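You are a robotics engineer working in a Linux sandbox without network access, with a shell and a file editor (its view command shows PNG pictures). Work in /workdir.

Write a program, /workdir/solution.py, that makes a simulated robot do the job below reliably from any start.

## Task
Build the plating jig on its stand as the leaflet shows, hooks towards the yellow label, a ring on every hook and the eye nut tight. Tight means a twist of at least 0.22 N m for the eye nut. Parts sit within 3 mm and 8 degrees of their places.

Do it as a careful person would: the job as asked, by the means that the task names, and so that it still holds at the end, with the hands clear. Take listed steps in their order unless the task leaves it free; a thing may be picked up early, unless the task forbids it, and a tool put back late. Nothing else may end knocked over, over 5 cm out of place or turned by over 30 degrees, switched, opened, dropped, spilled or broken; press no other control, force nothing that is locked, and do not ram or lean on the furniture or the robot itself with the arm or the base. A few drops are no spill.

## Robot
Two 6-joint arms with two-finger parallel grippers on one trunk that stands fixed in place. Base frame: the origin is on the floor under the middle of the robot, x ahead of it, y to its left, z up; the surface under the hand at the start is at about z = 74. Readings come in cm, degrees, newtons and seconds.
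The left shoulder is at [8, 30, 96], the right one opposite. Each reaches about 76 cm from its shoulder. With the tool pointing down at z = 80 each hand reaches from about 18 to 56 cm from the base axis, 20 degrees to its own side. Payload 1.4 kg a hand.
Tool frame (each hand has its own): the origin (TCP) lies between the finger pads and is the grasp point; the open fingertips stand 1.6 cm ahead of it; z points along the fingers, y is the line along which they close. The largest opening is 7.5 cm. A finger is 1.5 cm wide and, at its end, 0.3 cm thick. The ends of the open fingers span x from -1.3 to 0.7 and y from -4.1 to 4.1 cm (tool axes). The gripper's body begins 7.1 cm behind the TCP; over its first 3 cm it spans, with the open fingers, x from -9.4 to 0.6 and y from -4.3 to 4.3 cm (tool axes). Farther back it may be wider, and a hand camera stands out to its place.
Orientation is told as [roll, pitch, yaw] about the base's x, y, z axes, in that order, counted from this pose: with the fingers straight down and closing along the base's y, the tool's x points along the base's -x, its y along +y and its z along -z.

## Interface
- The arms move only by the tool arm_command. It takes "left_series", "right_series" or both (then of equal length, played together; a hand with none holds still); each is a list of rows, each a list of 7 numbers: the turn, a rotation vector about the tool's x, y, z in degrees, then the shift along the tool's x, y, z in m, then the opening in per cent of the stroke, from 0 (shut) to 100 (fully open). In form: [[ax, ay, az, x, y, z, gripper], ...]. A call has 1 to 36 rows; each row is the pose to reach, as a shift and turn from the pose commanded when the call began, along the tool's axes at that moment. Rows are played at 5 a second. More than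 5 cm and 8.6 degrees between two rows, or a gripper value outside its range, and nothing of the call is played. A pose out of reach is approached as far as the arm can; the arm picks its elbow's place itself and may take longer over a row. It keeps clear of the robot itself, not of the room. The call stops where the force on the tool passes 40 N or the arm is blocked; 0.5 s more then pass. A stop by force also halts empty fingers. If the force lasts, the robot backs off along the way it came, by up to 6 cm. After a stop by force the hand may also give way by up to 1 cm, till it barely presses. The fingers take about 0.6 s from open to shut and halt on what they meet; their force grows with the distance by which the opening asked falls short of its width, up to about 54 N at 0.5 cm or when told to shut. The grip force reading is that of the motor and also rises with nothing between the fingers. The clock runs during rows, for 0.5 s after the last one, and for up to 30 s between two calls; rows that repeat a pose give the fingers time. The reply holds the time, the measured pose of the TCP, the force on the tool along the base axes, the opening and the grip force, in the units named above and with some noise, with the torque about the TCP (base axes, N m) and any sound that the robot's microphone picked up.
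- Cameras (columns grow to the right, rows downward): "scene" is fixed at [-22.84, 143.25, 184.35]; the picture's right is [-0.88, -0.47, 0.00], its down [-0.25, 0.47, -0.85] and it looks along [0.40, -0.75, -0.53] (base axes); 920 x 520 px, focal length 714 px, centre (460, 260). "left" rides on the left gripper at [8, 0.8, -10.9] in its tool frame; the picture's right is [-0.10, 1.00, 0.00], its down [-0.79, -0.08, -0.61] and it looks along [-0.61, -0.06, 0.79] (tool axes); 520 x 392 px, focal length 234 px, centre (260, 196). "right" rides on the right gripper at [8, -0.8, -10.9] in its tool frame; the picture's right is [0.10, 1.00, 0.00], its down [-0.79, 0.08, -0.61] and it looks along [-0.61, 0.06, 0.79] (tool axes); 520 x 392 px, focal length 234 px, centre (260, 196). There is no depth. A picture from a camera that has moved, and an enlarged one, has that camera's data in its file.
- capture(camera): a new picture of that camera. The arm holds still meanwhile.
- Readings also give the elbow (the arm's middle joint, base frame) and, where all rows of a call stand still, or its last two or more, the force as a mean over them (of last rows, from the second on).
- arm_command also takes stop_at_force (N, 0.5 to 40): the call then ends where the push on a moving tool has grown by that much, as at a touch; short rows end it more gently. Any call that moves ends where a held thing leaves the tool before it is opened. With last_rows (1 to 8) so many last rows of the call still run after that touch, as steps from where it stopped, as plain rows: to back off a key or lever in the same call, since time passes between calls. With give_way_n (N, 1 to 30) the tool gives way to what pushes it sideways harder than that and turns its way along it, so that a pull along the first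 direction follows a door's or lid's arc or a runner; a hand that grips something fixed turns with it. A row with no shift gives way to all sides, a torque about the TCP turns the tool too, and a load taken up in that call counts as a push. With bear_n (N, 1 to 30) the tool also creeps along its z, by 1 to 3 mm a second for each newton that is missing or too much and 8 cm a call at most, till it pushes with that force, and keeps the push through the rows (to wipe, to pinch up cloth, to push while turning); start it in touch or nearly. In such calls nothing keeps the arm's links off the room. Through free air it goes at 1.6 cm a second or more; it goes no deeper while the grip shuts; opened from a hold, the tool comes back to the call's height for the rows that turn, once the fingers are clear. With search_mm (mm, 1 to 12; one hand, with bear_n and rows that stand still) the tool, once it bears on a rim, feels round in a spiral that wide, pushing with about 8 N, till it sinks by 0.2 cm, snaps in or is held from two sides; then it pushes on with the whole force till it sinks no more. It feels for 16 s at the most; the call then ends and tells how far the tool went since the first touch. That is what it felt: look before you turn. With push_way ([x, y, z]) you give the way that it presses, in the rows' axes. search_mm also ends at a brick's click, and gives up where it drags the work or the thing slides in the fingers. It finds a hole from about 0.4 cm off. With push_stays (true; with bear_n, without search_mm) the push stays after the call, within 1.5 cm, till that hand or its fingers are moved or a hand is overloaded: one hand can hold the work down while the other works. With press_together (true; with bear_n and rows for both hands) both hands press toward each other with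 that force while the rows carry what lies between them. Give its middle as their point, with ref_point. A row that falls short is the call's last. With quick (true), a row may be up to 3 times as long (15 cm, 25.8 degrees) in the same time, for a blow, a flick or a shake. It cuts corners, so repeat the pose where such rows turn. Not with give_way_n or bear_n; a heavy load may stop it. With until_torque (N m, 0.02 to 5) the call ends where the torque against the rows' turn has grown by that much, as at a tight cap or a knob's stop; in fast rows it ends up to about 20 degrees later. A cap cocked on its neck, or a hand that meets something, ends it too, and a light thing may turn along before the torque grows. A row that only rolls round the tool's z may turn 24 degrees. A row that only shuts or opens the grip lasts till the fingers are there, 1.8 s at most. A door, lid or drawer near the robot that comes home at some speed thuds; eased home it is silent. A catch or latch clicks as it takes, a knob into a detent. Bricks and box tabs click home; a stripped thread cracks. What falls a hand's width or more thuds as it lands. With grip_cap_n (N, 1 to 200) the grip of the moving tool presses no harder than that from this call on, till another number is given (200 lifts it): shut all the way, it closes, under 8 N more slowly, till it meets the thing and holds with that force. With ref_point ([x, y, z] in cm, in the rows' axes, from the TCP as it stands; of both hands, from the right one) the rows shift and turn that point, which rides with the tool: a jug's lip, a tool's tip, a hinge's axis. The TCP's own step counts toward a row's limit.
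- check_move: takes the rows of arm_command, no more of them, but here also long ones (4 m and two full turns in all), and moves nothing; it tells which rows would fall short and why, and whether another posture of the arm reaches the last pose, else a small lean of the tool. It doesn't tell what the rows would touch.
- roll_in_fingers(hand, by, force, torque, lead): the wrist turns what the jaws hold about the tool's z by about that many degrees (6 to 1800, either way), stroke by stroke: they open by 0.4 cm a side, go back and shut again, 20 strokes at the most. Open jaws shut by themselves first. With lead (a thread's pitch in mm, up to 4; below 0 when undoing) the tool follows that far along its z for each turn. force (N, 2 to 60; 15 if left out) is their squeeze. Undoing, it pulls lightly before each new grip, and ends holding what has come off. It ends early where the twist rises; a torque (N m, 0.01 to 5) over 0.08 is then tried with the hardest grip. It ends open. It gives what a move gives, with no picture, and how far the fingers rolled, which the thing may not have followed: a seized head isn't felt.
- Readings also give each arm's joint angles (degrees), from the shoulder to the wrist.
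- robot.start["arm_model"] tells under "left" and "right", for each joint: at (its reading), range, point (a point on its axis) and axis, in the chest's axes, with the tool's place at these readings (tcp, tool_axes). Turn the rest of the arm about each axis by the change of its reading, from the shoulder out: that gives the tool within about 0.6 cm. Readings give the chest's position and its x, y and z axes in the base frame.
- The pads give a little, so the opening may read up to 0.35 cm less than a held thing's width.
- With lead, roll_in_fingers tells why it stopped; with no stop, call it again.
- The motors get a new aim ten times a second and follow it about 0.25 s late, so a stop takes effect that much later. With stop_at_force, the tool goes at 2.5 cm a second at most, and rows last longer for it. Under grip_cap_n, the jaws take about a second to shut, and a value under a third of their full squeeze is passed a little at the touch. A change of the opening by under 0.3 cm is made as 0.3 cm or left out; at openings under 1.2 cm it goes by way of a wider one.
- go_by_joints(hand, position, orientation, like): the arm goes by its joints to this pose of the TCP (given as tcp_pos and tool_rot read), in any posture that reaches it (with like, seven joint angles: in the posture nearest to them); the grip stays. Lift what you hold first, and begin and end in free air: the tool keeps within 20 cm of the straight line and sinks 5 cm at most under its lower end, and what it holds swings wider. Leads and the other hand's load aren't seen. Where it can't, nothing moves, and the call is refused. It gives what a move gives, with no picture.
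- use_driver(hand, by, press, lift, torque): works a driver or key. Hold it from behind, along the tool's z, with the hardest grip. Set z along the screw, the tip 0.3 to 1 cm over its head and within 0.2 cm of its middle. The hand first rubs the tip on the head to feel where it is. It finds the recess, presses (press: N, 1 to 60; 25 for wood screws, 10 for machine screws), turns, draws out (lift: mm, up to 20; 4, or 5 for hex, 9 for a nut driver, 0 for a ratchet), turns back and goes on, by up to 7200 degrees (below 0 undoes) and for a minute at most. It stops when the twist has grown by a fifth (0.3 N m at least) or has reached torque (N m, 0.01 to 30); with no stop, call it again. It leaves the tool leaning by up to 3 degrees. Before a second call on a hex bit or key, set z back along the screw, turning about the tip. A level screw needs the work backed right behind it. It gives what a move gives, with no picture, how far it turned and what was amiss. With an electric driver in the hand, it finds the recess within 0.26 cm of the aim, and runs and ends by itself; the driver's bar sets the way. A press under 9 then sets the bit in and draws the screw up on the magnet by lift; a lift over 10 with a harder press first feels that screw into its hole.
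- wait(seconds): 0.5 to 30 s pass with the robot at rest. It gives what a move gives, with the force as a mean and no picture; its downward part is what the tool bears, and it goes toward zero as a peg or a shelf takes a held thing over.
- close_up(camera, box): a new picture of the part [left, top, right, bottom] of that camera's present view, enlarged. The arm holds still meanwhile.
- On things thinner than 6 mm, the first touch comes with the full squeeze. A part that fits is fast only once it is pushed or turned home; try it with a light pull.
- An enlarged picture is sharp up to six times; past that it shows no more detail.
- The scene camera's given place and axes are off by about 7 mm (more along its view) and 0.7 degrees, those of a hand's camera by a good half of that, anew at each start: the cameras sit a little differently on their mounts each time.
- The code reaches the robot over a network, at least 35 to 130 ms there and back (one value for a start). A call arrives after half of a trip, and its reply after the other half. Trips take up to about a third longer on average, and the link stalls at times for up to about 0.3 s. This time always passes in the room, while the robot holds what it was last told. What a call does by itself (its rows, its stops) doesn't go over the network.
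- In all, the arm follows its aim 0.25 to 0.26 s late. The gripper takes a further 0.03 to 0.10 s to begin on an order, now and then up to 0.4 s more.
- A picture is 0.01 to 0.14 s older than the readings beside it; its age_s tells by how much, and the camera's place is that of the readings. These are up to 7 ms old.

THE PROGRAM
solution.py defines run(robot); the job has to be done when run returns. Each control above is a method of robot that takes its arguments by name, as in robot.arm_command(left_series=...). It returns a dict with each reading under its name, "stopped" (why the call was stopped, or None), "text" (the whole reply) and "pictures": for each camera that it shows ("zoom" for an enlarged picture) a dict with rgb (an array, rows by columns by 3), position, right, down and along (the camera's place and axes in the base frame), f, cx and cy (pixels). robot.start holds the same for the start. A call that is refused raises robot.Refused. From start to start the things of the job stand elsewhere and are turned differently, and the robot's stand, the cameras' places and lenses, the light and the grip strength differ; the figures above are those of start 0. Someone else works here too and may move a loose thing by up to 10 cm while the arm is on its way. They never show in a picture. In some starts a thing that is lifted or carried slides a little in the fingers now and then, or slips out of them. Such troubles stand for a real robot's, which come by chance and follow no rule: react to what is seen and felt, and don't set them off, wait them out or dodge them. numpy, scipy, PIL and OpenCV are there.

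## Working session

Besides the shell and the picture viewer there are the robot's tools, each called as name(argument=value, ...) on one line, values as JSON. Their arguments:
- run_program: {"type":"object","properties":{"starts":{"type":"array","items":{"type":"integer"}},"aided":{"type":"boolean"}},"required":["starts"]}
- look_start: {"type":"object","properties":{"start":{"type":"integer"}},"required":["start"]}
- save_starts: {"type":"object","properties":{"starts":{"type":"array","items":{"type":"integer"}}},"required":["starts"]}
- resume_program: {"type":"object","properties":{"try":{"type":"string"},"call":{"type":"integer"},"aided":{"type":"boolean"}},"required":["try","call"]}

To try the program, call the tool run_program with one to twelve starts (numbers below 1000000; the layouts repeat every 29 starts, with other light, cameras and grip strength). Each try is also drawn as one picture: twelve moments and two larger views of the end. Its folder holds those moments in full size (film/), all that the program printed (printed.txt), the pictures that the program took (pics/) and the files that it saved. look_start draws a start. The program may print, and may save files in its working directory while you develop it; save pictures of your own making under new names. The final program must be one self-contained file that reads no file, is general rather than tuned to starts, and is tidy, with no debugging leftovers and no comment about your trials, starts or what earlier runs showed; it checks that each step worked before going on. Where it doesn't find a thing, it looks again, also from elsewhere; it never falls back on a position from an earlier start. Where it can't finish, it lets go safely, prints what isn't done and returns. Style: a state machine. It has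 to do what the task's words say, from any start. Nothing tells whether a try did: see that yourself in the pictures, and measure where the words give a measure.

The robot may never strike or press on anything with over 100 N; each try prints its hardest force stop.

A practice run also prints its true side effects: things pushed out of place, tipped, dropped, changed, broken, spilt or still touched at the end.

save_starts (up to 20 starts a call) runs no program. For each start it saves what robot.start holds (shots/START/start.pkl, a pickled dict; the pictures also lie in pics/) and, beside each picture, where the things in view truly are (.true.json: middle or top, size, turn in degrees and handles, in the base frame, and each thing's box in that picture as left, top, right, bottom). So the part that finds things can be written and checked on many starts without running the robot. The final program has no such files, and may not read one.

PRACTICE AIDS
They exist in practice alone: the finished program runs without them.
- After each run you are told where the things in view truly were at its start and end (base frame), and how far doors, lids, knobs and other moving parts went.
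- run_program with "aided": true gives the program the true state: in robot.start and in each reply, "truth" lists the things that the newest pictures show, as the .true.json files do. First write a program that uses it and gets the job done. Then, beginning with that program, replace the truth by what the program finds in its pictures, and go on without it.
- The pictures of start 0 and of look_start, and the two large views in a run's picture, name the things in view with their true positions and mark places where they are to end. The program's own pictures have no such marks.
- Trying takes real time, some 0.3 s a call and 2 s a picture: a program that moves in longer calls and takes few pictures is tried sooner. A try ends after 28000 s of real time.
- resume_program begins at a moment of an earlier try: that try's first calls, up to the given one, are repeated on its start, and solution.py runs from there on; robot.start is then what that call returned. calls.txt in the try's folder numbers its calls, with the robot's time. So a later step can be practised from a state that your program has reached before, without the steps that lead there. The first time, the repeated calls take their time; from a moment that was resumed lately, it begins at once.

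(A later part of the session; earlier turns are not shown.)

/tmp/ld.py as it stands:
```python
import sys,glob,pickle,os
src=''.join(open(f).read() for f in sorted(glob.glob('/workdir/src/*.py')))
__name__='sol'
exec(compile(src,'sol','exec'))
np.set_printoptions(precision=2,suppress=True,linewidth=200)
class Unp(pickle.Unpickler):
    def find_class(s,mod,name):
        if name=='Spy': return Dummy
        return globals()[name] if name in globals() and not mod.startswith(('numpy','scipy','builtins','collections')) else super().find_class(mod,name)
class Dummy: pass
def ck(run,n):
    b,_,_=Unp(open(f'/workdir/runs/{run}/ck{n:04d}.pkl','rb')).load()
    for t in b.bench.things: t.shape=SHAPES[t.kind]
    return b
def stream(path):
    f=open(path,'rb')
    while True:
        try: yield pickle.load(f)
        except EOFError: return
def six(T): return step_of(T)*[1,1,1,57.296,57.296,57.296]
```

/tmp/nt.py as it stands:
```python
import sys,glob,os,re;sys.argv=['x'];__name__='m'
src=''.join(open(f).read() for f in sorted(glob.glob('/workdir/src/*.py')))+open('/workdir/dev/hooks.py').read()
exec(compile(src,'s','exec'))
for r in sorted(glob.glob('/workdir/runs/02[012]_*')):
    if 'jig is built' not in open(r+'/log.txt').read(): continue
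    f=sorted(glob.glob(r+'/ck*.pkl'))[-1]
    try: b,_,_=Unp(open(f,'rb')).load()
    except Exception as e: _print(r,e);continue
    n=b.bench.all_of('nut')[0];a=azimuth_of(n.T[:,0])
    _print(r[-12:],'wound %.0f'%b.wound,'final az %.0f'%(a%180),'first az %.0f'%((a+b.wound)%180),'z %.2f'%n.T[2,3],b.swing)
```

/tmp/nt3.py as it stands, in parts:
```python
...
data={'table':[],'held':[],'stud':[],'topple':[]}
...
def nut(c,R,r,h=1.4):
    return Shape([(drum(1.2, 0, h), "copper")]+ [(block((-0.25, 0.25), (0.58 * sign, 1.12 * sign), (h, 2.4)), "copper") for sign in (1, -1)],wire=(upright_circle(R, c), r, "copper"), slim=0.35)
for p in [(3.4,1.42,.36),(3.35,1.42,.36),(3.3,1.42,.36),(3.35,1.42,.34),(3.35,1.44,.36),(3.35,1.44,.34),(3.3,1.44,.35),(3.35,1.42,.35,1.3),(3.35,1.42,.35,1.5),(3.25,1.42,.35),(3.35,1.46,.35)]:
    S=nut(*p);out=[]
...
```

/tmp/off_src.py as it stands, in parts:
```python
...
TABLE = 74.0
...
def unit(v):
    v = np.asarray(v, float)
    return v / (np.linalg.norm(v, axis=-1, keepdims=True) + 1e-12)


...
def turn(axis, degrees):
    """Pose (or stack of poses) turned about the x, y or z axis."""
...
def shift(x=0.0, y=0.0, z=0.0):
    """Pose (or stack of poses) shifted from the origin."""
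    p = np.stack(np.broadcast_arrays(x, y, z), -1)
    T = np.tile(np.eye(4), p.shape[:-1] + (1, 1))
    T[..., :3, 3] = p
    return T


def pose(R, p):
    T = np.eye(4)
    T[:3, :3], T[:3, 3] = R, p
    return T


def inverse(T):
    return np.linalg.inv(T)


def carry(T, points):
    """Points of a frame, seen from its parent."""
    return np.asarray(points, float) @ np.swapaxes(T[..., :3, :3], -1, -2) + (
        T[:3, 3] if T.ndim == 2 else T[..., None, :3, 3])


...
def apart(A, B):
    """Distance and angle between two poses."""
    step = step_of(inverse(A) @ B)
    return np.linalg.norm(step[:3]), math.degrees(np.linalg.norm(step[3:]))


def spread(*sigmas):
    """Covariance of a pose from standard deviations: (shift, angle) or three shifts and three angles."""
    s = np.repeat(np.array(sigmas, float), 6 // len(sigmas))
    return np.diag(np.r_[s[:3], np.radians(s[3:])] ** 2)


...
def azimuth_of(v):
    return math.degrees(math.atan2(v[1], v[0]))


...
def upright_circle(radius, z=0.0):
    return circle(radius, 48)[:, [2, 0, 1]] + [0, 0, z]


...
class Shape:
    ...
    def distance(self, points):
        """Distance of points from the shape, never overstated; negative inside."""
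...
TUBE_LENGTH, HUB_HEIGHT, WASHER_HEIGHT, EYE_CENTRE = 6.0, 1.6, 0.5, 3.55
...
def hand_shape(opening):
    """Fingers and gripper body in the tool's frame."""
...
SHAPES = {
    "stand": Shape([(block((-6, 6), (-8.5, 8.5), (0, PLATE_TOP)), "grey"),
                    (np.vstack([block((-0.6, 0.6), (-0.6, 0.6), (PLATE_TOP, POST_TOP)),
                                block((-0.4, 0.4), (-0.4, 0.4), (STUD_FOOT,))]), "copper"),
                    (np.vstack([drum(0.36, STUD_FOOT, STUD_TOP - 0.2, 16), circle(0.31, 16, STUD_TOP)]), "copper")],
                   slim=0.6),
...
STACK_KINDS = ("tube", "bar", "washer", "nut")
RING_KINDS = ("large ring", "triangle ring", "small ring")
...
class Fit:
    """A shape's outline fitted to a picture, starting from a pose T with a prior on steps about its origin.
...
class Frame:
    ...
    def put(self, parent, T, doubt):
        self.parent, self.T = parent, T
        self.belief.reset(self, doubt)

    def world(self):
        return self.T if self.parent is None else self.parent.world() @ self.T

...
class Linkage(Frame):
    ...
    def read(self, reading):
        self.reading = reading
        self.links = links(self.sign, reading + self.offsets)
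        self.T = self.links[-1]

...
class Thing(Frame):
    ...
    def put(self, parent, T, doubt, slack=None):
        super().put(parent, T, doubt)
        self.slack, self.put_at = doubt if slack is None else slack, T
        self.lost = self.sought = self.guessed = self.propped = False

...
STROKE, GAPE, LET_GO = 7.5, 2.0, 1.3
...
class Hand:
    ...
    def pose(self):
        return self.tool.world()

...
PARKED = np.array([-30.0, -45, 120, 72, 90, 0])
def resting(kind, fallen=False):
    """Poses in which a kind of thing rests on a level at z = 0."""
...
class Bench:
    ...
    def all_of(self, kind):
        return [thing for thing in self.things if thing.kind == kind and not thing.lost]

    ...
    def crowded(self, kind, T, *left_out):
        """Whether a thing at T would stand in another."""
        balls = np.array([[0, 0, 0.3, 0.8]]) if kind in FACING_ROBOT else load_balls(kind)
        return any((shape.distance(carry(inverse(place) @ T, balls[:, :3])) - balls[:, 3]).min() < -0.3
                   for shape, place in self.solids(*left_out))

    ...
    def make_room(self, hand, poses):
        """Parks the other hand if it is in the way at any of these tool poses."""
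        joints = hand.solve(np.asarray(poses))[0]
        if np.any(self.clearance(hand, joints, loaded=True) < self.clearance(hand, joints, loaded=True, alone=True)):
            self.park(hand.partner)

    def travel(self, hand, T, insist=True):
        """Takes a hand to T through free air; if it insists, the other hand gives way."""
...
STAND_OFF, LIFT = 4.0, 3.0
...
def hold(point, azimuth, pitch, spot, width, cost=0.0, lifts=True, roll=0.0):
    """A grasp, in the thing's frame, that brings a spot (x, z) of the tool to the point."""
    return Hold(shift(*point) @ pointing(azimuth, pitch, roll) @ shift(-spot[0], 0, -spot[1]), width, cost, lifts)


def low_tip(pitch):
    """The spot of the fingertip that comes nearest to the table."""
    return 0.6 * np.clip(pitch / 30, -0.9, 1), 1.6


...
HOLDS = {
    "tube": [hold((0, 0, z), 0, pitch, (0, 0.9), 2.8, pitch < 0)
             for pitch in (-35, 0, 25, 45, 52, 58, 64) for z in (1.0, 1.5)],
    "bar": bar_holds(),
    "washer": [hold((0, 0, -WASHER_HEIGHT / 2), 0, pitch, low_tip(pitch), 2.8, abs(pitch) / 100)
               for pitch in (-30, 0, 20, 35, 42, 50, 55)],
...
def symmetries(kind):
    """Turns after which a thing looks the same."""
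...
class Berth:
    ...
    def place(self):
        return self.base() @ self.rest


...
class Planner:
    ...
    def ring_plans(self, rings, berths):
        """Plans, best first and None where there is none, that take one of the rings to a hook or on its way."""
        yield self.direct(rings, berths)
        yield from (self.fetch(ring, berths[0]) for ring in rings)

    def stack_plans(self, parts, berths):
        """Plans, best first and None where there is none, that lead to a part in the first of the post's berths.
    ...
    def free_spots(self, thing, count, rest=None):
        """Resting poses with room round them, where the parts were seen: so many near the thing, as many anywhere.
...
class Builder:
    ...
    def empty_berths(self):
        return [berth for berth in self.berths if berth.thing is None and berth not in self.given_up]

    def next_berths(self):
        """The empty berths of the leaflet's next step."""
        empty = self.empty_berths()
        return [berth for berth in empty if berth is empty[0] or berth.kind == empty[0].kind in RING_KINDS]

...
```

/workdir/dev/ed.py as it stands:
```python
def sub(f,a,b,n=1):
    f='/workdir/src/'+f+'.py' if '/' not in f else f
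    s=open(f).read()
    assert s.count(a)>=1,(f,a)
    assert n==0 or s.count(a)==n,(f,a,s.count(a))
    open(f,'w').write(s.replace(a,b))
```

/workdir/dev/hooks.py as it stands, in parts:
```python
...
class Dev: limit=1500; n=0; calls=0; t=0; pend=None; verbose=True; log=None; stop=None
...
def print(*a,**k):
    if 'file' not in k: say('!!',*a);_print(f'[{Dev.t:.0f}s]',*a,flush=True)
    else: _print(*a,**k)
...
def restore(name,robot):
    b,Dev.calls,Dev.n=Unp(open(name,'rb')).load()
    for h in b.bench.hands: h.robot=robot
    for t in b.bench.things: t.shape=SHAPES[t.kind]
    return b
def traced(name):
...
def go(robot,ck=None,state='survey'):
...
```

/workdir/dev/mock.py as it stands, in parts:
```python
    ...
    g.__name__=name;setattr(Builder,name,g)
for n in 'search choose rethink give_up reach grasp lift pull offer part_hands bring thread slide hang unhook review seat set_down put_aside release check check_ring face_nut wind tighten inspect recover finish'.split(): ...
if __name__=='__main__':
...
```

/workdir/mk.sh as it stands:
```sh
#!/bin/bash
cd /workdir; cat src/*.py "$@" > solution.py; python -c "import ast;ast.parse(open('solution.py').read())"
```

```bash
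cd /workdir; cat >> /tmp/nt3.py <<'E'
E
python - <<'E'
import re
s=open('/tmp/nt3.py').read()
s=s[:s.index('for p in [')]+'''
A,B=nut(3.55,1.35,.35),nut(3.35,1.42,.35)
for k,d in data.items():
    D=[]
    for v,T,o,pr in d:
        a,b=Fit(v,A,T,o,pr),Fit(v,B,T,o,pr)
        if a.quality>.6 and b.quality>.6:
            e=b.pose[:3,3]-a.pose[:3,3];u=unit(T[:3,3]-v.eye);D.append([e[2],e@u,(e[2]-e@u*u[2])/(1-u[2]**2),np.degrees(np.arcsin(-u[2]))])
    if D: print(k,len(D),np.median(D,0),np.std(D,0))
'''
open('/tmp/nt4.py','w').write(s)
E
python /tmp/nt4.py; for f in runs/027_*/log.txt runs/024_*/log.txt; do grep -B12 -m1 '== face_nut' $f | grep -B2 '== release' | grep ' mv ' | tail -1 | cut -c1-120; done
```

```text
{'table': 22, 'held': 42, 'stud': 21, 'topple': 2}
table 20 [ 0.01 -0.02 -0.   20.21] [ 0.05  0.26  0.13 20.02]
held 40 [ 0.01 -0.04 -0.   18.  ] [ 0.08  0.21  0.15 17.64]
stud 19 [ 0.21  0.54  0.35 10.55] [0.09 0.24 0.14 3.05]
[1083s c607]   mv l 15 at [ 49.13  13.54 103.02] miss [-0.2  -0.31  0.13] 1.2 F [4.7, -2.0, 0.9] w 0.65 59.5
[1181s c639]   mv l 15 at [ 59.16   3.6  102.93] miss [-0.09 -0.35 -0.03] 2.3 F [2.3, -2.8, 6.5] w 0.66 50.6
[1104s c603]   mv l 9 at [ 54.5    4.1  103.13] miss [-0.19 -0.31  0.09] 0.4 F [5.1, -5.0, 1.4] w 0.67 51.2
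[1254s c643]   mv l 18 at [ 43.97  19.31 103.27] miss [-0.04  0.09  0.11] 0.3 F [4.2, 0.9, 1.9] w 3.38 51.2
[1228s c675]   mv l 10 at [ 59.36   3.69 103.2 ] miss [-0.09 -0.03 -0.03] 1.1 F [6.2, -6.1, 2.3] w 0.66 56.5
[1226s c668]   mv l 10 at [ 49.26  13.74 103.03] miss [ 0.    0.03 -0.03] 0.2 F [5.6, -0.9, 1.6] w 3.38 56.1
[1314s c706]   mv l 12 at [ 54.98   8.49 103.26] miss [-0.01  0.02  0.18] 0.3 F [4.4, -2.9, 0.8] w 0.68 50.9
[1043s c577]   mv l 10 at [ 50.2   18.89 103.08] miss [-0.03 -0.    0.02] 0.2 F [4.0, -4.7, 1.8] w 0.68 49.9
[1329s c731]   mv l 15 at [ 59.87  14.6  102.86] miss [-0.11  0.14 -0.17] 0.5 F [1.7, 1.4, 2.6] w 3.39 53.4
[1091s c578]   mv l 22 at [ 50.27  24.58 102.81] miss [-0.01  0.06 -0.06] 1.0 F [0.1, -1.9, -0.3] w 3.35 58.4
[1071s c586]   mv l 13 at [ 55.05  17.81 103.38] miss [0.24 0.16 0.09] 0.7 F [1.0, -0.6, 0.9] w 0.66 57.1
[1134s c594]   mv l 8 at [ 49.92  43.7  102.97] miss [-0.08  0.13  0.07] 0.2 F [-1.0, -0.4, 2.2] w 3.39 55.9
[1228s c650]   mv l 14 at [ 60.38   7.23 102.96] miss [-0.02 -0.    0.01] 0.6 F [6.9, -4.0, 1.6] w 0.67 53.7
[1044s c554]   mv l 15 at [ 54.51  18.89 103.09] miss [0.25 0.11 0.07] 0.7 F [6.0, -3.8, 1.9] w 0.69 52.8
[1145s c596]   mv l 11 at [ 50.24  18.57 103.25] miss [ 0.04 -0.08  0.08] 0.6 F [5.7, -1.1, 1.8] w 0.66 55.8
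[1078s c595]   mv l 15 at [ 54.45   8.68 103.06] miss [ 0.21 -0.03  0.06] 1.0 F [6.6, -3.2, 0.8] w 0.67 54.6
[1121s c601]   mv l 9 at [ 55.14   8.04 103.17] miss [ 0.07 -0.03  0.07] 0.5 F [6.1, -4.0, 1.3] w 0.67 56.8
[1203s c627]   mv l 15 at [ 50.3   25.07 103.02] miss [ 0.03 -0.    0.07] 0.4 F [3.8, -0.1, 0.4] w 0.67 53.0
[1032s c561]   mv l 15 at [ 54.23   7.89 103.26] miss [ 0.15 -0.03  0.13] 0.5 F [6.4, -2.2, 2.2] w 0.68 50.3
[1026s c553]   mv l 12 at [ 54.96  12.39 103.27] miss [ 0.03 -0.08  0.22] 0.3 F [3.9, -2.0, 0.6] w 0.67 53.0
[1063s c575]   mv l 15 at [ 54.47  17.44 103.26] miss [ 0.27 -0.2   0.1 ] 1.8 F [5.9, -1.8, 1.3] w 0.68 52.2
```

```bash
cd /workdir; cat > /tmp/p1.py <<'E'
import sys;sys.path.insert(0,'/workdir/dev')
from ed import sub
sub('b_shapes','6.0, 1.6, 0.5, 3.55','6.0, 1.6, 0.5, 3.35')
sub('b_shapes','upright_circle(1.35, EYE_CENTRE)','upright_circle(1.42, EYE_CENTRE)')
sub('b_shapes','''        balls = [(0, 0, 1.2, 1.2), (0, 0, EYE_CENTRE, 1.7)]
''','''        balls = [(0, 0, 1.1, 1.15)] + [(*point, 0.45) for point in SHAPES[kind].wire[0][::4]]
''')
sub('g_job','hand.opening, self.goal = hold.width + GAPE, thing.world() @ grasp','hand.opening, self.planned = hold.width + GAPE, thing.world() @ grasp')
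sub('g_job','bench.make_room(hand, self.goal @ shift(z=[-STAND_OFF, 0]))','bench.make_room(hand, self.planned @ shift(z=[-STAND_OFF, 0]))')
sub('g_job','bench.travel(hand, self.goal @ shift(z=-STAND_OFF))','bench.travel(hand, self.planned @ shift(z=-STAND_OFF))')
sub('g_job','apart(self.goal, T)','apart(self.planned, T)')
sub('g_job','self.plan, self.goal, self.escape = None, None, []','self.plan, self.planned, self.goal, self.escape = None, None, None, []')
E
python /tmp/p1.py
cat > /tmp/cov.py <<'E'
exec(open('/tmp/ld.py').read())
import time
run,n,kind,N=sys.argv[1],int(sys.argv[2]),sys.argv[3],int(sys.argv[4]);which=int(sys.argv[5]) if len(sys.argv)>5 else -1
b=ck(run,n);P=b.planner;be=b.bench;rng=np.random.default_rng(1)
for h in be.hands: h.joints=PARKED.copy()
print('next',b.next_berths()[0].kind,'stand',be.all_of('stand')[0].world()[:2,3])
loose=[t for t in be.things if t.kind==kind and t not in [x.thing for x in b.berths]]
t=loose[0]
for o in loose[1:]: be.things.remove(o)
for o in list(be.things):
    if o.lost and o is not t: be.things.remove(o)
st=be.all_of('stand')[0].world()[:2,3];ok=0
for i in range(N):
    while 1:
        p=st+rng.uniform([-20,-20],[6,25]);T=shift(*p,TABLE)@turn('z',rng.uniform(-180,180))@resting(kind,True)[which]
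        if not be.crowded(kind,T,t): break
    if i==0 and kind=='nut' and run=='027_start154': T=shift(39.1,5.5,TABLE)@turn('z',-60)@resting(kind,True)[-1]
    t.put(None,T,spread(.3,2));t.tries.clear();seq=[];t0=time.time()
    for step in range(5):
        plan=None
        for rep in range(2):
            plan=plan or next(filter(None,P.stack_plans([t],b.empty_berths()) if kind not in RING_KINDS else P.ring_plans([t],b.next_berths())),None)
        if plan is None: seq.append('NONE');break
        if plan.berth.anchor is not None: seq.append(f'place({plan.hand.side[0]},w{plan.hold.width},c{plan.hold.cost:.1f})');ok+=1;break
        seq.append(('move' if plan.hold.lifts else 'drag')+f'({plan.hand.side[0]},{plan.berth.rest[0,3]:.0f},{plan.berth.rest[1,3]:.0f},up{plan.berth.rest[2,2]:.1f})');t.put(None,plan.berth.rest,spread(.3,2));t.tries['moved']+=1
    print((T[:2,3]-st).round(),f'{azimuth_of(T[:,2]):.0f}',*seq,f'{time.time()-t0:.0f}s',flush=True)
print(ok,'of',N)
E
ls runs/027_start154/ck*; (OMP_NUM_THREADS=1 timeout 280 python /tmp/cov.py 027_start154 564 nut 14 > /tmp/c1.txt 2>&1 &) ; OMP_NUM_THREADS=1 timeout 280 python /tmp/cov.py 027_start154 $(ls runs/027_start154/ck* | sed -n 1p | grep -o '[0-9]\{4\}' | tail -1) tube 14 > /tmp/c2.txt 2>&1; sleep 20; cat /tmp/c1.txt /tmp/c2.txt
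```

```text
runs/027_start154/ck0040.pkl
runs/027_start154/ck0065.pkl
runs/027_start154/ck0091.pkl
runs/027_start154/ck0115.pkl
runs/027_start154/ck0143.pkl
runs/027_start154/ck0168.pkl
runs/027_start154/ck0192.pkl
runs/027_start154/ck0194.pkl
runs/027_start154/ck0195.pkl
runs/027_start154/ck0196.pkl
runs/027_start154/ck0199.pkl
runs/027_start154/ck0226.pkl
runs/027_start154/ck0252.pkl
runs/027_start154/ck0277.pkl
runs/027_start154/ck0301.pkl
runs/027_start154/ck0326.pkl
runs/027_start154/ck0352.pkl
runs/027_start154/ck0354.pkl
runs/027_start154/ck0356.pkl
runs/027_start154/ck0359.pkl
runs/027_start154/ck0361.pkl
runs/027_start154/ck0383.pkl
runs/027_start154/ck0405.pkl
runs/027_start154/ck0429.pkl
runs/027_start154/ck0431.pkl
runs/027_start154/ck0457.pkl
runs/027_start154/ck0481.pkl
runs/027_start154/ck0507.pkl
runs/027_start154/ck0509.pkl
runs/027_start154/ck0511.pkl
runs/027_start154/ck0514.pkl
runs/027_start154/ck0516.pkl
runs/027_start154/ck0534.pkl
runs/027_start154/ck0544.pkl
runs/027_start154/ck0564.pkl
runs/027_start154/ck0584.pkl
Traceback (most recent call last):
  File "/tmp/cov.py", line 3, in <module>
    run,n,kind,N=sys.argv[1],int(sys.argv[2]),sys.argv[3],int(sys.argv[4]);which=int(sys.argv[5]) if len(sys.argv)>5 else -1
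                 ~~~~~~~~^^^
IndexError: list index out of range
Traceback (most recent call last):
  File "/tmp/cov.py", line 3, in <module>
    run,n,kind,N=sys.argv[1],int(sys.argv[2]),sys.argv[3],int(sys.argv[4]);which=int(sys.argv[5]) if len(sys.argv)>5 else -1
                 ~~~~~~~~^^^
IndexError: list index out of range
```

```bash
cd /workdir; cat > /tmp/zz.py <<'E'
import sys;print(sys.argv)
exec(open('/tmp/ld.py').read())
print(sys.argv)
E
python /tmp/zz.py 1 2; grep -n "argv" /tmp/*.py | grep -v mock_src | grep "argv *=" | head; head -3 /tmp/dbg.py
```

```text
['/tmp/zz.py', '1', '2']
['x']
/tmp/by.py:1:import sys,glob,os,re;args=sys.argv[1:];sys.argv=['x'];__name__='m'
/tmp/d14.py:1:import sys;args=sys.argv[1:];sys.argv=['x'];__name__='m'
/tmp/d5.py:1:import sys;args=sys.argv[1:];sys.argv=['x'];__name__='m'
/tmp/dbg.py:1:import sys;args=sys.argv[1:];sys.argv=['x'];__name__='m'
/tmp/dn.py:1:import sys;args=sys.argv[1:];sys.argv=['x'];__name__='m'
/tmp/dn2.py:1:import sys;args=sys.argv[1:];sys.argv=['x'];__name__='m'
/tmp/hg.py:1:import sys,glob,os,re;args=sys.argv[1:];sys.argv=['x'];__name__='m'
/tmp/nt.py:1:import sys,glob,os,re;sys.argv=['x'];__name__='m'
/tmp/op.py:1:import sys,glob,os,re;args=sys.argv[1:];sys.argv=['x'];__name__='m'
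/tmp/pb.py:1:import sys,re;sys.argv=['x'];__name__='m'
import sys;args=sys.argv[1:];sys.argv=['x'];__name__='m'
exec(open('/workdir/dev/mock.py').read())
_route=Route.find
```

```bash
cd /workdir; mv /tmp/nt.py /tmp/nt_old.py; rm -rf /tmp/__pycache__; python /tmp/zz.py 1 2; (OMP_NUM_THREADS=1 timeout 200 python /tmp/cov.py 027_start154 564 nut 14 > /tmp/c1.txt 2>&1 &) ; OMP_NUM_THREADS=1 timeout 200 python /tmp/cov.py 027_start154 199 tube 14 > /tmp/c2.txt 2>&1; sleep 10; cat /tmp/c1.txt /tmp/c2.txt
```

```text
['/tmp/zz.py', '1', '2']
['/tmp/zz.py', '1', '2']
Traceback (most recent call last):
  File "/tmp/cov.py", line 6, in <module>
    print('next',b.next_berths()[0].kind,'stand',be.all_of('stand')[0].world()[:2,3])
                 ~~~~~~~~~~~~~~~^^^
IndexError: list index out of range
next tube stand [49.66  8.66]
[-7. 23.] 142 NONE 1s
[-19.  14.] -76 place(l,w2.8,c0.0) 0s
[-11.  15.] -161 place(l,w2.8,c0.0) 0s
[ -8. -14.] -125 place(l,w2.8,c0.0) 0s
[-15.  -8.] 0 NONE 1s
[ 5. 13.] -75 place(l,w2.8,c0.0) 0s
[-13. -13.] 79 NONE 1s
[ -7. -15.] -46 place(r,w2.8,c0.0) 0s
[-19.   4.] -105 place(l,w2.8,c0.0) 0s
[-18.   9.] 37 place(l,w2.8,c0.0) 0s
[-16.  17.] -24 NONE 1s
[  0. -11.] 19 NONE 1s
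[-15. -16.] 38 NONE 1s
[ 2. 19.] -100 place(l,w2.8,c0.0) 0s
8 of 14
```

```bash
cd /workdir; cat > /tmp/p1.py <<'E'
import sys;sys.path.insert(0,'/workdir/dev')
from ed import sub
sub('f_plan','''    """By the eye, flat or across; by the collar, for a nut that has toppled."""
    holds = [hold((0, 0, EYE_CENTRE), azimuth, pitch, (0, 0.2), width, cost)
             for azimuth, width, cost in ((90, 0.7, 0), (0, 3.4, 1.5))
             for pitch in (-45, -35, -20, 0, 12, 25, 40, 48, 54, 57)]
    return holds + [hold((0, 0, 0.9), azimuth, pitch, (0, 1.1), 2.4, 2.5)
                    for azimuth in (0, 90) for pitch in (52, 58, 64)]
''','''    """By the eye, flat or across; for a nut that has toppled, by the collar or with the fingertips across the eye."""
    holds = [hold((0, 0, EYE_CENTRE), azimuth, pitch, (0, 0.2), width, cost)
             for azimuth, width, cost in ((90, 0.7, 0), (0, 3.45, 1.5))
             for pitch in (-45, -35, -20, 0, 12, 25, 40, 48, 54, 57)]
    holds += [hold((0, 0, 0.9), azimuth, pitch, (0, 1.1), 2.4, 2.5) for azimuth in (0, 90) for pitch in (52, 58, 64)]
    holds += [hold((0, 0, 0.8), 0, pitch, (0, 1.1), 2.4, 3.0) for pitch in (72, 80, 90, 100, 115, 130, -60, -45, -30)]
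    return holds + [hold((0.15, 0, EYE_CENTRE), 0, pitch, low_tip(-pitch - 101 if pitch < 0 else pitch - 101), 3.45, 4.0)
                    for pitch in (115, 130, 145)]
''')
sub('f_plan','''    "tube": [hold((0, 0, z), 0, pitch, (0, 0.9), 2.8, pitch < 0)
             for pitch in (-35, 0, 25, 45, 52, 58, 64) for z in (1.0, 1.5)],
''','''    "tube": [hold((0, 0, z), 0, pitch, (0, 0.9), 2.8, pitch < 0)
             for pitch in (-35, 0, 25, 45, 52, 58, 64) for z in (1.0, 1.5)]
    + [hold((0, 0, 1.0), 0, pitch, (0, 0.9), 2.8, 2.0) for pitch in (-80, -65, -50, 72, 80, 90)],
''')
sub('f_plan','''def lift_for(thing):''','''def rests_for(thing):
    """Poses in which to set a thing down: upright, else on its side; an overturned bar gets only as far as its back."""
    upright, toppled = (resting(thing.kind, fallen)[-1] for fallen in (False, True))
    if thing.kind == "bar" and thing.world()[2, 2] < -0.5:
        return [toppled]
    return [upright, toppled] if thing.kind in STACK_KINDS and abs(thing.world()[2, 2]) < 0.7 else [upright]


def lift_for(thing):''')
sub('f_plan','''    def free_spots(self, thing, count, rest=None):
        """Resting poses with room round them, where the parts were seen: so many near the thing, as many anywhere.

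        A bar that lies upside down can be turned only as far as on to its back.
        """
        overturned = thing.kind == "bar" and thing.world()[2, 2] < -0.5
        rest = resting(thing.kind, overturned)[-1] if rest is None else rest
''','''    def free_spots(self, thing, count, rest):
        """Resting poses with room round them, where the parts were seen: so many near the thing, as many anywhere."""
''')
sub('f_plan','''in its resting pose if that can be''','''in a resting pose if that can be''')
sub('f_plan','''        for rest in (None, as_held):''','''        for rest in rests_for(thing) + [as_held]:''')
sub('f_plan','''        for spot in self.free_spots(thing, 150) if np.isfinite([score for score, _ in picks]).any() else []:
''','''        rests = rests_for(thing) if np.isfinite([score for score, _ in picks]).any() else []
        for spot in (spot for rest in rests for spot in self.free_spots(thing, 150, rest)):
''')
E
python /tmp/p1.py; python - <<'E'
exec(open('/tmp/ld.py').read())
T=resting('nut',True)[-1]
for h in HOLDS['nut'][20:]:
    for s in symmetries('nut'):
        W=T@s@h.pose
        if W[2,2]<-0.3: print(h.width,h.cost,'z',W[:3,2],'x',W[:3,0],'tip z',[round(carry(W,(x,0,1.6))[2],2) for x in (-.55,.62)], 'tip in nut',carry(s@h.pose,(0,0,1.6)))
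E
```

```text
2.4 2.5 z [-0.75  0.   -0.66] x [-0.66  0.    0.75] tip z [np.float64(0.29), np.float64(1.17)] tip in nut [0.39 0.   0.59]
2.4 2.5 z [-0.68  0.   -0.73] x [-0.73  0.    0.68] tip z [np.float64(0.29), np.float64(1.09)] tip in nut [0.42 0.   0.64]
2.4 2.5 z [-0.6  0.  -0.8] x [-0.8  0.   0.6] tip z [np.float64(0.3), np.float64(1.0)] tip in nut [0.45 0.   0.68]
2.4 3.0 z [-0.48  0.   -0.87] x [-0.87  0.    0.48] tip z [np.float64(0.34), np.float64(0.91)] tip in nut [0.48 0.   0.65]
2.4 3.0 z [-0.36  0.   -0.93] x [-0.93  0.    0.36] tip z [np.float64(0.38), np.float64(0.8)] tip in nut [0.49 0.   0.71]
2.4 3.0 z [-0.19  0.   -0.98] x [-0.98  0.    0.19] tip z [np.float64(0.45), np.float64(0.67)] tip in nut [0.5 0.  0.8]
2.4 3.0 z [-0.02  0.   -1.  ] x [-1.    0.    0.02] tip z [np.float64(0.54), np.float64(0.56)] tip in nut [0.49 0.   0.89]
2.4 3.0 z [ 0.24  0.   -0.97] x [-0.97  0.   -0.24] tip z [np.float64(0.7), np.float64(0.41)] tip in nut [0.45 0.   1.01]
2.4 3.0 z [ 0.48  0.   -0.87] x [-0.87  0.   -0.48] tip z [np.float64(0.88), np.float64(0.31)] tip in nut [0.38 0.   1.12]
2.4 3.0 z [-0.66 -0.   -0.75] x [ 0.75 -0.   -0.66] tip z [np.float64(1.03), np.float64(0.26)] tip in nut [ 0.43 -0.    0.55]
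2.4 3.0 z [-0.83 -0.   -0.56] x [ 0.56 -0.   -0.83] tip z [np.float64(1.22), np.float64(0.25)] tip in nut [ 0.35 -0.    0.45]
2.4 3.0 z [-0.95 -0.   -0.33] x [ 0.33 -0.   -0.95] tip z [np.float64(1.4), np.float64(0.3)] tip in nut [ 0.25 -0.    0.37]
3.45 4.0 z [ 0.24  0.   -0.97] x [-0.97  0.   -0.24] tip z [np.float64(0.61), np.float64(0.33)] tip in nut [0.03 0.   3.6 ]
3.45 4.0 z [ 0.48  0.   -0.87] x [-0.87  0.   -0.48] tip z [np.float64(0.96), np.float64(0.39)] tip in nut [-0.22  0.    3.79]
3.45 4.0 z [ 0.69  0.   -0.72] x [-0.72  0.   -0.69] tip z [np.float64(1.21), np.float64(0.4)] tip in nut [-0.34  0.    3.69]
```

```bash
cd /workdir; python - <<'E'
exec(open('/tmp/ld.py').read())
line=SHAPES['nut'].wire[0]
for az in (0,90):
  for p in (-60,-50,-45,52,58,64,72,80,90,100,115,130,145):
    out=[]
    for z,spot in ((0.9,1.1),(0.7,1.1),(0.5,1.1),(0.7,1.3),(0.5,1.3)):
        h=hold((0,0,z),az,p,(0,spot),2.4)
        out.append(hand_shape(2.4).distance(carry(inverse(h.pose),line)).min()-0.35)
    print(az,p,np.array(out))
E
```

```text
0 -60 [0.27 0.43 0.57 0.43 0.57]
0 -50 [0.17 0.29 0.43 0.29 0.43]
0 -45 [0.1  0.22 0.34 0.22 0.34]
0 52 [-0.57 -0.57 -0.57 -0.52 -0.51]
0 58 [-0.5  -0.46 -0.44 -0.38 -0.36]
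0 64 [-0.38 -0.35 -0.28 -0.28 -0.2 ]
0 72 [-0.28 -0.19 -0.15 -0.13 -0.03]
0 80 [-0.15 -0.07 -0.01 -0.01  0.11]
0 90 [-0.01  0.05  0.14  0.14  0.25]
0 100 [0.03 0.14 0.29 0.25 0.35]
0 115 [0.14 0.27 0.38 0.36 0.51]
0 130 [0.22 0.33 0.47 0.46 0.6 ]
0 145 [0.32 0.47 0.61 0.64 0.79]
90 -60 [0.85 0.88 0.92 0.88 0.92]
90 -50 [0.85 0.85 0.86 0.85 0.86]
90 -45 [0.85 0.85 0.85 0.85 0.85]
90 52 [0.85 0.85 0.85 0.85 0.85]
90 58 [0.85 0.85 0.85 0.85 0.85]
90 64 [0.85 0.85 0.85 0.85 0.85]
90 72 [0.85 0.85 0.85 0.85 0.85]
90 80 [0.85 0.85 0.85 0.85 0.85]
90 90 [0.85 0.85 0.85 0.85 0.85]
90 100 [0.85 0.85 0.85 0.85 0.85]
90 115 [0.85 0.85 0.85 0.85 0.85]
90 130 [0.85 0.85 0.85 0.85 0.86]
90 145 [0.85 0.88 0.92 0.93 1.  ]
```

```bash
cd /workdir; cat > /tmp/p1.py <<'E'
import sys;sys.path.insert(0,'/workdir/dev')
from ed import sub
sub('f_plan','''    holds += [hold((0, 0, 0.9), azimuth, pitch, (0, 1.1), 2.4, 2.5) for azimuth in (0, 90) for pitch in (52, 58, 64)]
    holds += [hold((0, 0, 0.8), 0, pitch, (0, 1.1), 2.4, 3.0) for pitch in (72, 80, 90, 100, 115, 130, -60, -45, -30)]
    return holds + [hold((0.15, 0, EYE_CENTRE), 0, pitch, low_tip(-pitch - 101 if pitch < 0 else pitch - 101), 3.45, 4.0)
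                    for pitch in (115, 130, 145)]
''','''    holds += [hold((0, 0, 0.9), 90, pitch, (0, 1.1), 2.4, 2.5) for pitch in (52, 58, 64)]
    holds += [hold((0, 0, 0.6), 0, pitch, (0, 1.25), 2.4, 3) for pitch in (-60, -45, 76, 83, 90, 100, 115, 130, 145)]
    return holds + [hold((0.4, 0, EYE_CENTRE), 0, pitch, (-0.5, 1.6), 3.45, 4.5) for pitch in (56, 62, 70)]
''')
E
python /tmp/p1.py;(OMP_NUM_THREADS=1 timeout 250 python /tmp/cov.py 027_start154 544 nut 16 > /tmp/c1.txt 2>&1 &) ; OMP_NUM_THREADS=1 timeout 250 python /tmp/cov.py 027_start154 199 tube 16 > /tmp/c2.txt 2>&1; while pgrep -f cov.py >/dev/null; do sleep 1; done; cat /tmp/c1.txt /tmp/c2.txt
```

```text
next nut stand [49.02  8.45]
[-10.  -3.] -60 move(l,35,8,up-0.2) place(l,w2.4,c3.0) 9s
[-19.  14.] 14 move(l,35,24,up-0.2) place(l,w2.4,c3.0) 8s
[-11.  15.] -71 move(l,37,27,up-0.2) place(l,w2.4,c3.0) 8s
[ -8. -14.] -35 move(r,34,-5,up-0.2) place(r,w2.4,c3.0) 9s
[-15.  -8.] 90 move(r,34,0,up-0.2) place(r,w2.4,c3.0) 10s
[-13.   2.] 173 place(r,w2.4,c3.0) 0s
[ 5. 13.] 15 NONE 0s
[-13. -13.] 169 NONE 1s
[ -7. -15.] 44 move(r,36,-6,up-0.2) place(r,w2.4,c3.0) 10s
[-19.   4.] -15 place(l,w2.4,c3.0) 0s
[-18.   9.] 127 move(r,33,19,up-0.2) place(l,w2.4,c3.0) 9s
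[-16.  17.] 66 place(l,w2.4,c3.0) 0s
[-15. -16.] 128 place(r,w2.4,c3.0) 0s
[ 2. 19.] -10 move(l,46,29,up-0.2) place(l,w2.4,c3.0) 8s
[-1. 18.] -79 move(l,40,52,up-0.2) place(l,w2.4,c3.0) 8s
[-14.   9.] 110 place(l,w3.45,c4.5) 0s
14 of 16
next tube stand [49.66  8.66]
[-7. 23.] 142 place(l,w2.8,c2.0) 0s
[-19.  14.] -76 place(l,w2.8,c0.0) 0s
[-11.  15.] -161 place(l,w2.8,c0.0) 0s
[ -8. -14.] -125 place(l,w2.8,c0.0) 0s
[-15.  -8.] 0 place(r,w2.8,c2.0) 0s
[ 5. 13.] -75 place(l,w2.8,c0.0) 0s
[-13. -13.] 79 place(r,w2.8,c2.0) 0s
[ -7. -15.] -46 place(r,w2.8,c0.0) 0s
[-19.   4.] -105 place(l,w2.8,c0.0) 0s
[-18.   9.] 37 place(l,w2.8,c0.0) 0s
[-16.  17.] -24 place(l,w2.8,c2.0) 0s
[  0. -11.] 19 NONE 2s
[-15. -16.] 38 place(l,w2.8,c2.0) 0s
[ 2. 19.] -100 place(l,w2.8,c0.0) 0s
[-1. 18.] -169 place(l,w2.8,c2.0) 0s
[-14.   9.] 20 place(l,w2.8,c2.0) 0s
15 of 16
```

```bash
cd /workdir; (OMP_NUM_THREADS=1 timeout 200 python /tmp/cov.py 027_start154 226 bar 8 1 > /tmp/c1.txt 2>&1;OMP_NUM_THREADS=1 timeout 100 python /tmp/cov.py 027_start154 516 washer 12 > /tmp/c3.txt 2>&1) & OMP_NUM_THREADS=1 timeout 200 python /tmp/cov.py 027_start154 226 bar 8 2 > /tmp/c2.txt 2>&1; OMP_NUM_THREADS=1 timeout 100 python /tmp/cov.py 027_start154 252 "triangle ring" 12 > /tmp/c4.txt 2>&1; wait; cat /tmp/c[1-4].txt
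```

```text
next bar stand [49.57  8.75]
[-7. 23.] 142 NONE 18s
[-19.  14.] -76 NONE 18s
[-11.  15.] -161 move(l,46,45,up0.0) place(l,w2.8,c0.2) 5s
[-19.   4.] -105 NONE 19s
[-18.   9.] 37 NONE 19s
[-16.  17.] -24 move(l,46,49,up0.0) place(l,w2.8,c0.2) 5s
[-1. 18.] -169 move(l,51,38,up0.0) place(l,w2.8,c0.2) 4s
[-14.   9.] 20 NONE 17s
3 of 8
next bar stand [49.57  8.75]
[-7. 23.] -128 place(l,w2.8,c0.2) 0s
[-19.  14.] 14 NONE 1s
[-11.  15.] -71 move(l,47,42,up0.0) place(l,w2.8,c0.2) 8s
[ 5. 13.] 15 NONE 1s
[-13. -13.] 169 NONE 1s
[-19.   4.] -15 NONE 1s
[-18.   9.] 127 NONE 1s
[-16.  17.] 66 place(l,w2.8,c0.2) 0s
3 of 8
next washer stand [49.29  8.41]
[-7. 23.] 0 place(l,w2.8,c0.4) 0s
[-19.  14.] 0 place(l,w2.8,c0.4) 0s
[-11.  15.] 0 place(l,w2.8,c0.4) 0s
[ -8. -14.] 0 place(l,w2.8,c0.4) 0s
[-15.  -8.] 0 place(l,w2.8,c0.4) 0s
[ 5. 13.] 0 place(l,w2.8,c0.3) 0s
[-13. -13.] 0 place(l,w2.8,c0.4) 0s
[ -7. -15.] 0 place(l,w2.8,c0.5) 0s
[-19.   4.] 0 place(l,w2.8,c0.4) 0s
[-18.   9.] 0 place(l,w2.8,c0.4) 0s
[-16.  17.] 0 place(l,w2.8,c0.4) 0s
[  0. -11.] 0 NONE 2s
11 of 12
next triangle ring stand [49.46  8.73]
[-7. 23.] -128 place(l,w0.41,c3.0) 0s
[-19.  14.] 14 place(l,w0.41,c3.0) 0s
[-11.  15.] -71 place(l,w0.41,c3.0) 0s
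[ -8. -14.] -35 place(l,w0.41,c3.0) 0s
[-15.  -8.] 90 place(r,w0.41,c3.0) 0s
[ 5. 13.] 15 place(l,w0.41,c3.0) 0s
[-13. -13.] 169 place(r,w0.41,c3.0) 0s
[ -7. -15.] 44 place(l,w0.41,c3.0) 0s
[-19.   4.] -15 place(l,w0.41,c3.0) 0s
[-18.   9.] 127 place(l,w0.41,c3.0) 0s
[-16.  17.] 66 place(l,w0.41,c3.0) 0s
[  0. -11.] 109 NONE 0s
11 of 12
```

```bash
cd /workdir; cat > /tmp/p1.py <<'E'
import sys;sys.path.insert(0,'/workdir/dev')
from ed import sub
sub('f_plan','''    for azimuth in (90, -90):
        holds += [hold((0, 0, 0.3), azimuth''','''    holds += [hold((-0.55, 0, 0.25), 0, pitch, (0.62, 1.6), 2.8, 3) for pitch in (90, 110, 130)]
    for azimuth in (90, -90):
        holds += [hold((0, 0, 0.3), azimuth''')
sub('f_plan','''    """Poses in which to set a thing down: upright, else on its side; an overturned bar gets only as far as its back."""
    upright, toppled = (resting(thing.kind, fallen)[-1] for fallen in (False, True))
    if thing.kind == "bar" and thing.world()[2, 2] < -0.5:
        return [toppled]
    return [upright, toppled] if thing.kind in STACK_KINDS and abs(thing.world()[2, 2]) < 0.7 else [upright]
''','''    """Poses in which to set a thing down: a quarter turn nearer to upright than it lies, or else as it lies."""
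    poses, up = resting(thing.kind, True), thing.world()[2, 2]
    lies = min(2 if up < -0.7 and thing.kind == "bar" else int(abs(up) < 0.7), len(poses) - 1)
    return poses[max(lies - 1, 0):lies + 1]
''')
sub('e_bench','''"bar": [shift(z=HUB_HEIGHT) @ turn("x", 180), shift(z=1.4) @ turn("y", 90)]}''','''"bar": [shift(z=1.4) @ turn("y", 90), shift(z=HUB_HEIGHT) @ turn("x", 180)]}''')
E
python /tmp/p1.py; (OMP_NUM_THREADS=1 timeout 200 python /tmp/cov.py 027_start154 226 bar 8 1 > /tmp/c1.txt 2>&1) & OMP_NUM_THREADS=1 timeout 200 python /tmp/cov.py 027_start154 226 bar 8 2 > /tmp/c2.txt 2>&1;  wait; cat /tmp/c[1-2].txt
```

```text
next bar stand [49.57  8.75]
[-7. 23.] -128 place(l,w2.8,c0.2) 0s
[-19.  14.] 14 move(l,44,35,up0.0) place(l,w2.8,c0.2) 8s
[-11.  15.] -71 move(l,48,31,up0.0) place(l,w2.8,c0.2) 8s
[ 5. 13.] 15 move(l,47,27,up0.0) place(l,w2.8,c0.2) 8s
[-13. -13.] 169 move(l,44,27,up0.0) place(l,w2.8,c0.2) 8s
[-19.   4.] -15 place(r,w2.8,c3.0) 0s
[-18.   9.] 127 move(l,47,31,up0.0) place(l,w2.8,c0.2) 8s
[-16.  17.] 66 place(l,w2.8,c0.2) 0s
8 of 8
next bar stand [49.57  8.75]
[-7. 23.] 142 move(l,44,32,up-1.0) move(l,46,45,up-1.0) drag(l,37,36,up-1.0) move(l,39,40,up-1.0) NONE 100s
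[-19.  14.] -76 move(l,44,37,up-1.0) move(l,45,39,up0.0) place(l,w2.8,c0.2) 21s
[-11.  15.] -161 move(l,45,39,up0.0) place(l,w2.8,c0.2) 8s
[-19.   4.] -105 NONE 35s
```

```bash
cd /workdir; sed -n 543,545p runs/027_start154/calls.txt; python - <<'E'
import sys;sys.path.insert(0,'/workdir/dev')
from ed import sub
sub('/workdir/dev/hooks.py','''    for t in b.bench.things: t.shape=SHAPES[t.kind]
''','''    for t in b.bench.things: t.shape=SHAPES[t.kind];t.put_at=getattr(t,'put_at',t.T)
    b.fresh_starts=getattr(b,'fresh_starts',0)
''')
E
cat > dev/x9.py <<'E'
def run(robot):
    Dev.keep=1;Dev.limit=1700
    go(robot,'/workdir/runs/027_start154/ck0544.pkl','choose')
E
./mk.sh dev/hooks.py dev/x9.py; sed -i "s/choose rethink give_up/choose rethink start_afresh give_up/" dev/mock.py; (for L in 15 10; do OMP_NUM_THREADS=1 N=1 timeout 250 python -u /tmp/dbg.py $L; done > /tmp/m1.txt 2>&1 &)
```

```text
543 990.9 s arm_command
544 992.3 s arm_command
545 993.1 s go_by_joints
```

resume_program(try="027_start154", call=544, aided=true)

```text
start 154: the program ran to its end; ended at 1384 s after 166 calls; force stops 0; side effects: none; picture: runs/028_start154/film.png
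truly, at the start (base frame, cm): spacer tube middle [41.2, 9.6, 77.0], turned -150.0 degrees; hook bar middle [39.1, 45.7, 74.8], turned -76.0 degrees; large ring middle [36.4, -13.7, 77.4], turned -90.0 degrees; large ring middle [40.2, -13.7, 77.4], turned -90.0 degrees; large ring middle [44.4, -13.7, 77.4], turned -90.0 degrees; large ring middle [49.0, -13.7, 77.4], turned -90.0 degrees; spacer tube middle [40.9, 24.9, 77.0], turned -38.0 degrees; hook bar middle [67.4, 37.4, 74.8], turned -97.0 degrees; triangle ring middle [36.2, -21.5, 77.1], turned -90.0 degrees; triangle ring middle [40.4, -21.5, 77.1], turned -90.0 degrees; triangle ring middle [44.6, -21.5, 77.1], turned -90.0 degrees; triangle ring middle [48.8, -21.5, 77.1], turned -90.0 degrees; spacer tube middle [44.6, -4.7, 77.0], turned -8.0 degrees; hook bar middle [50.9, 32.0, 74.8], turned -94.0 degrees; small ring middle [36.0, -29.3, 76.7], turned -90.0 degrees; small ring middle [40.2, -29.3, 76.7], turned -90.0 degrees
truly, at the end (base frame, cm): hook bar middle [48.4, 8.5, 97.6], turned -91.0 degrees; large ring middle [47.4, 20.5, 80.2], turned 90.0 degrees; large ring middle [46.5, -3.4, 80.2], turned -92.0 degrees; large ring middle [47.2, 12.5, 80.2], turned -91.0 degrees; large ring middle [46.9, 4.5, 80.2], turned -92.0 degrees; spacer tube middle [49.4, 8.5, 86.2], turned -73.0 degrees; hook bar middle [48.4, 8.6, 90.0], turned -92.0 degrees; triangle ring middle [47.5, 21.0, 87.5], turned -95.0 degrees; triangle ring middle [47.3, 12.6, 88.1], turned -90.0 degrees; triangle ring middle [46.4, -3.7, 87.5], turned -91.0 degrees; spacer tube middle [49.5, 8.4, 78.6], turned 10.0 degrees; hook bar middle [48.4, 8.5, 82.4], turned -91.0 degrees; small ring middle [47.1, 12.6, 96.0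], turned -93.0 degrees; small ring middle [47.2, 20.6, 95.9], turned -98.0 degrees; small ring middle [46.7, -3.4, 96.0], turned -93.0 degrees; copper washer middle [49.6, 8.5, 98.6], turned 176.0 degrees
[1384s] The jig is built.
```

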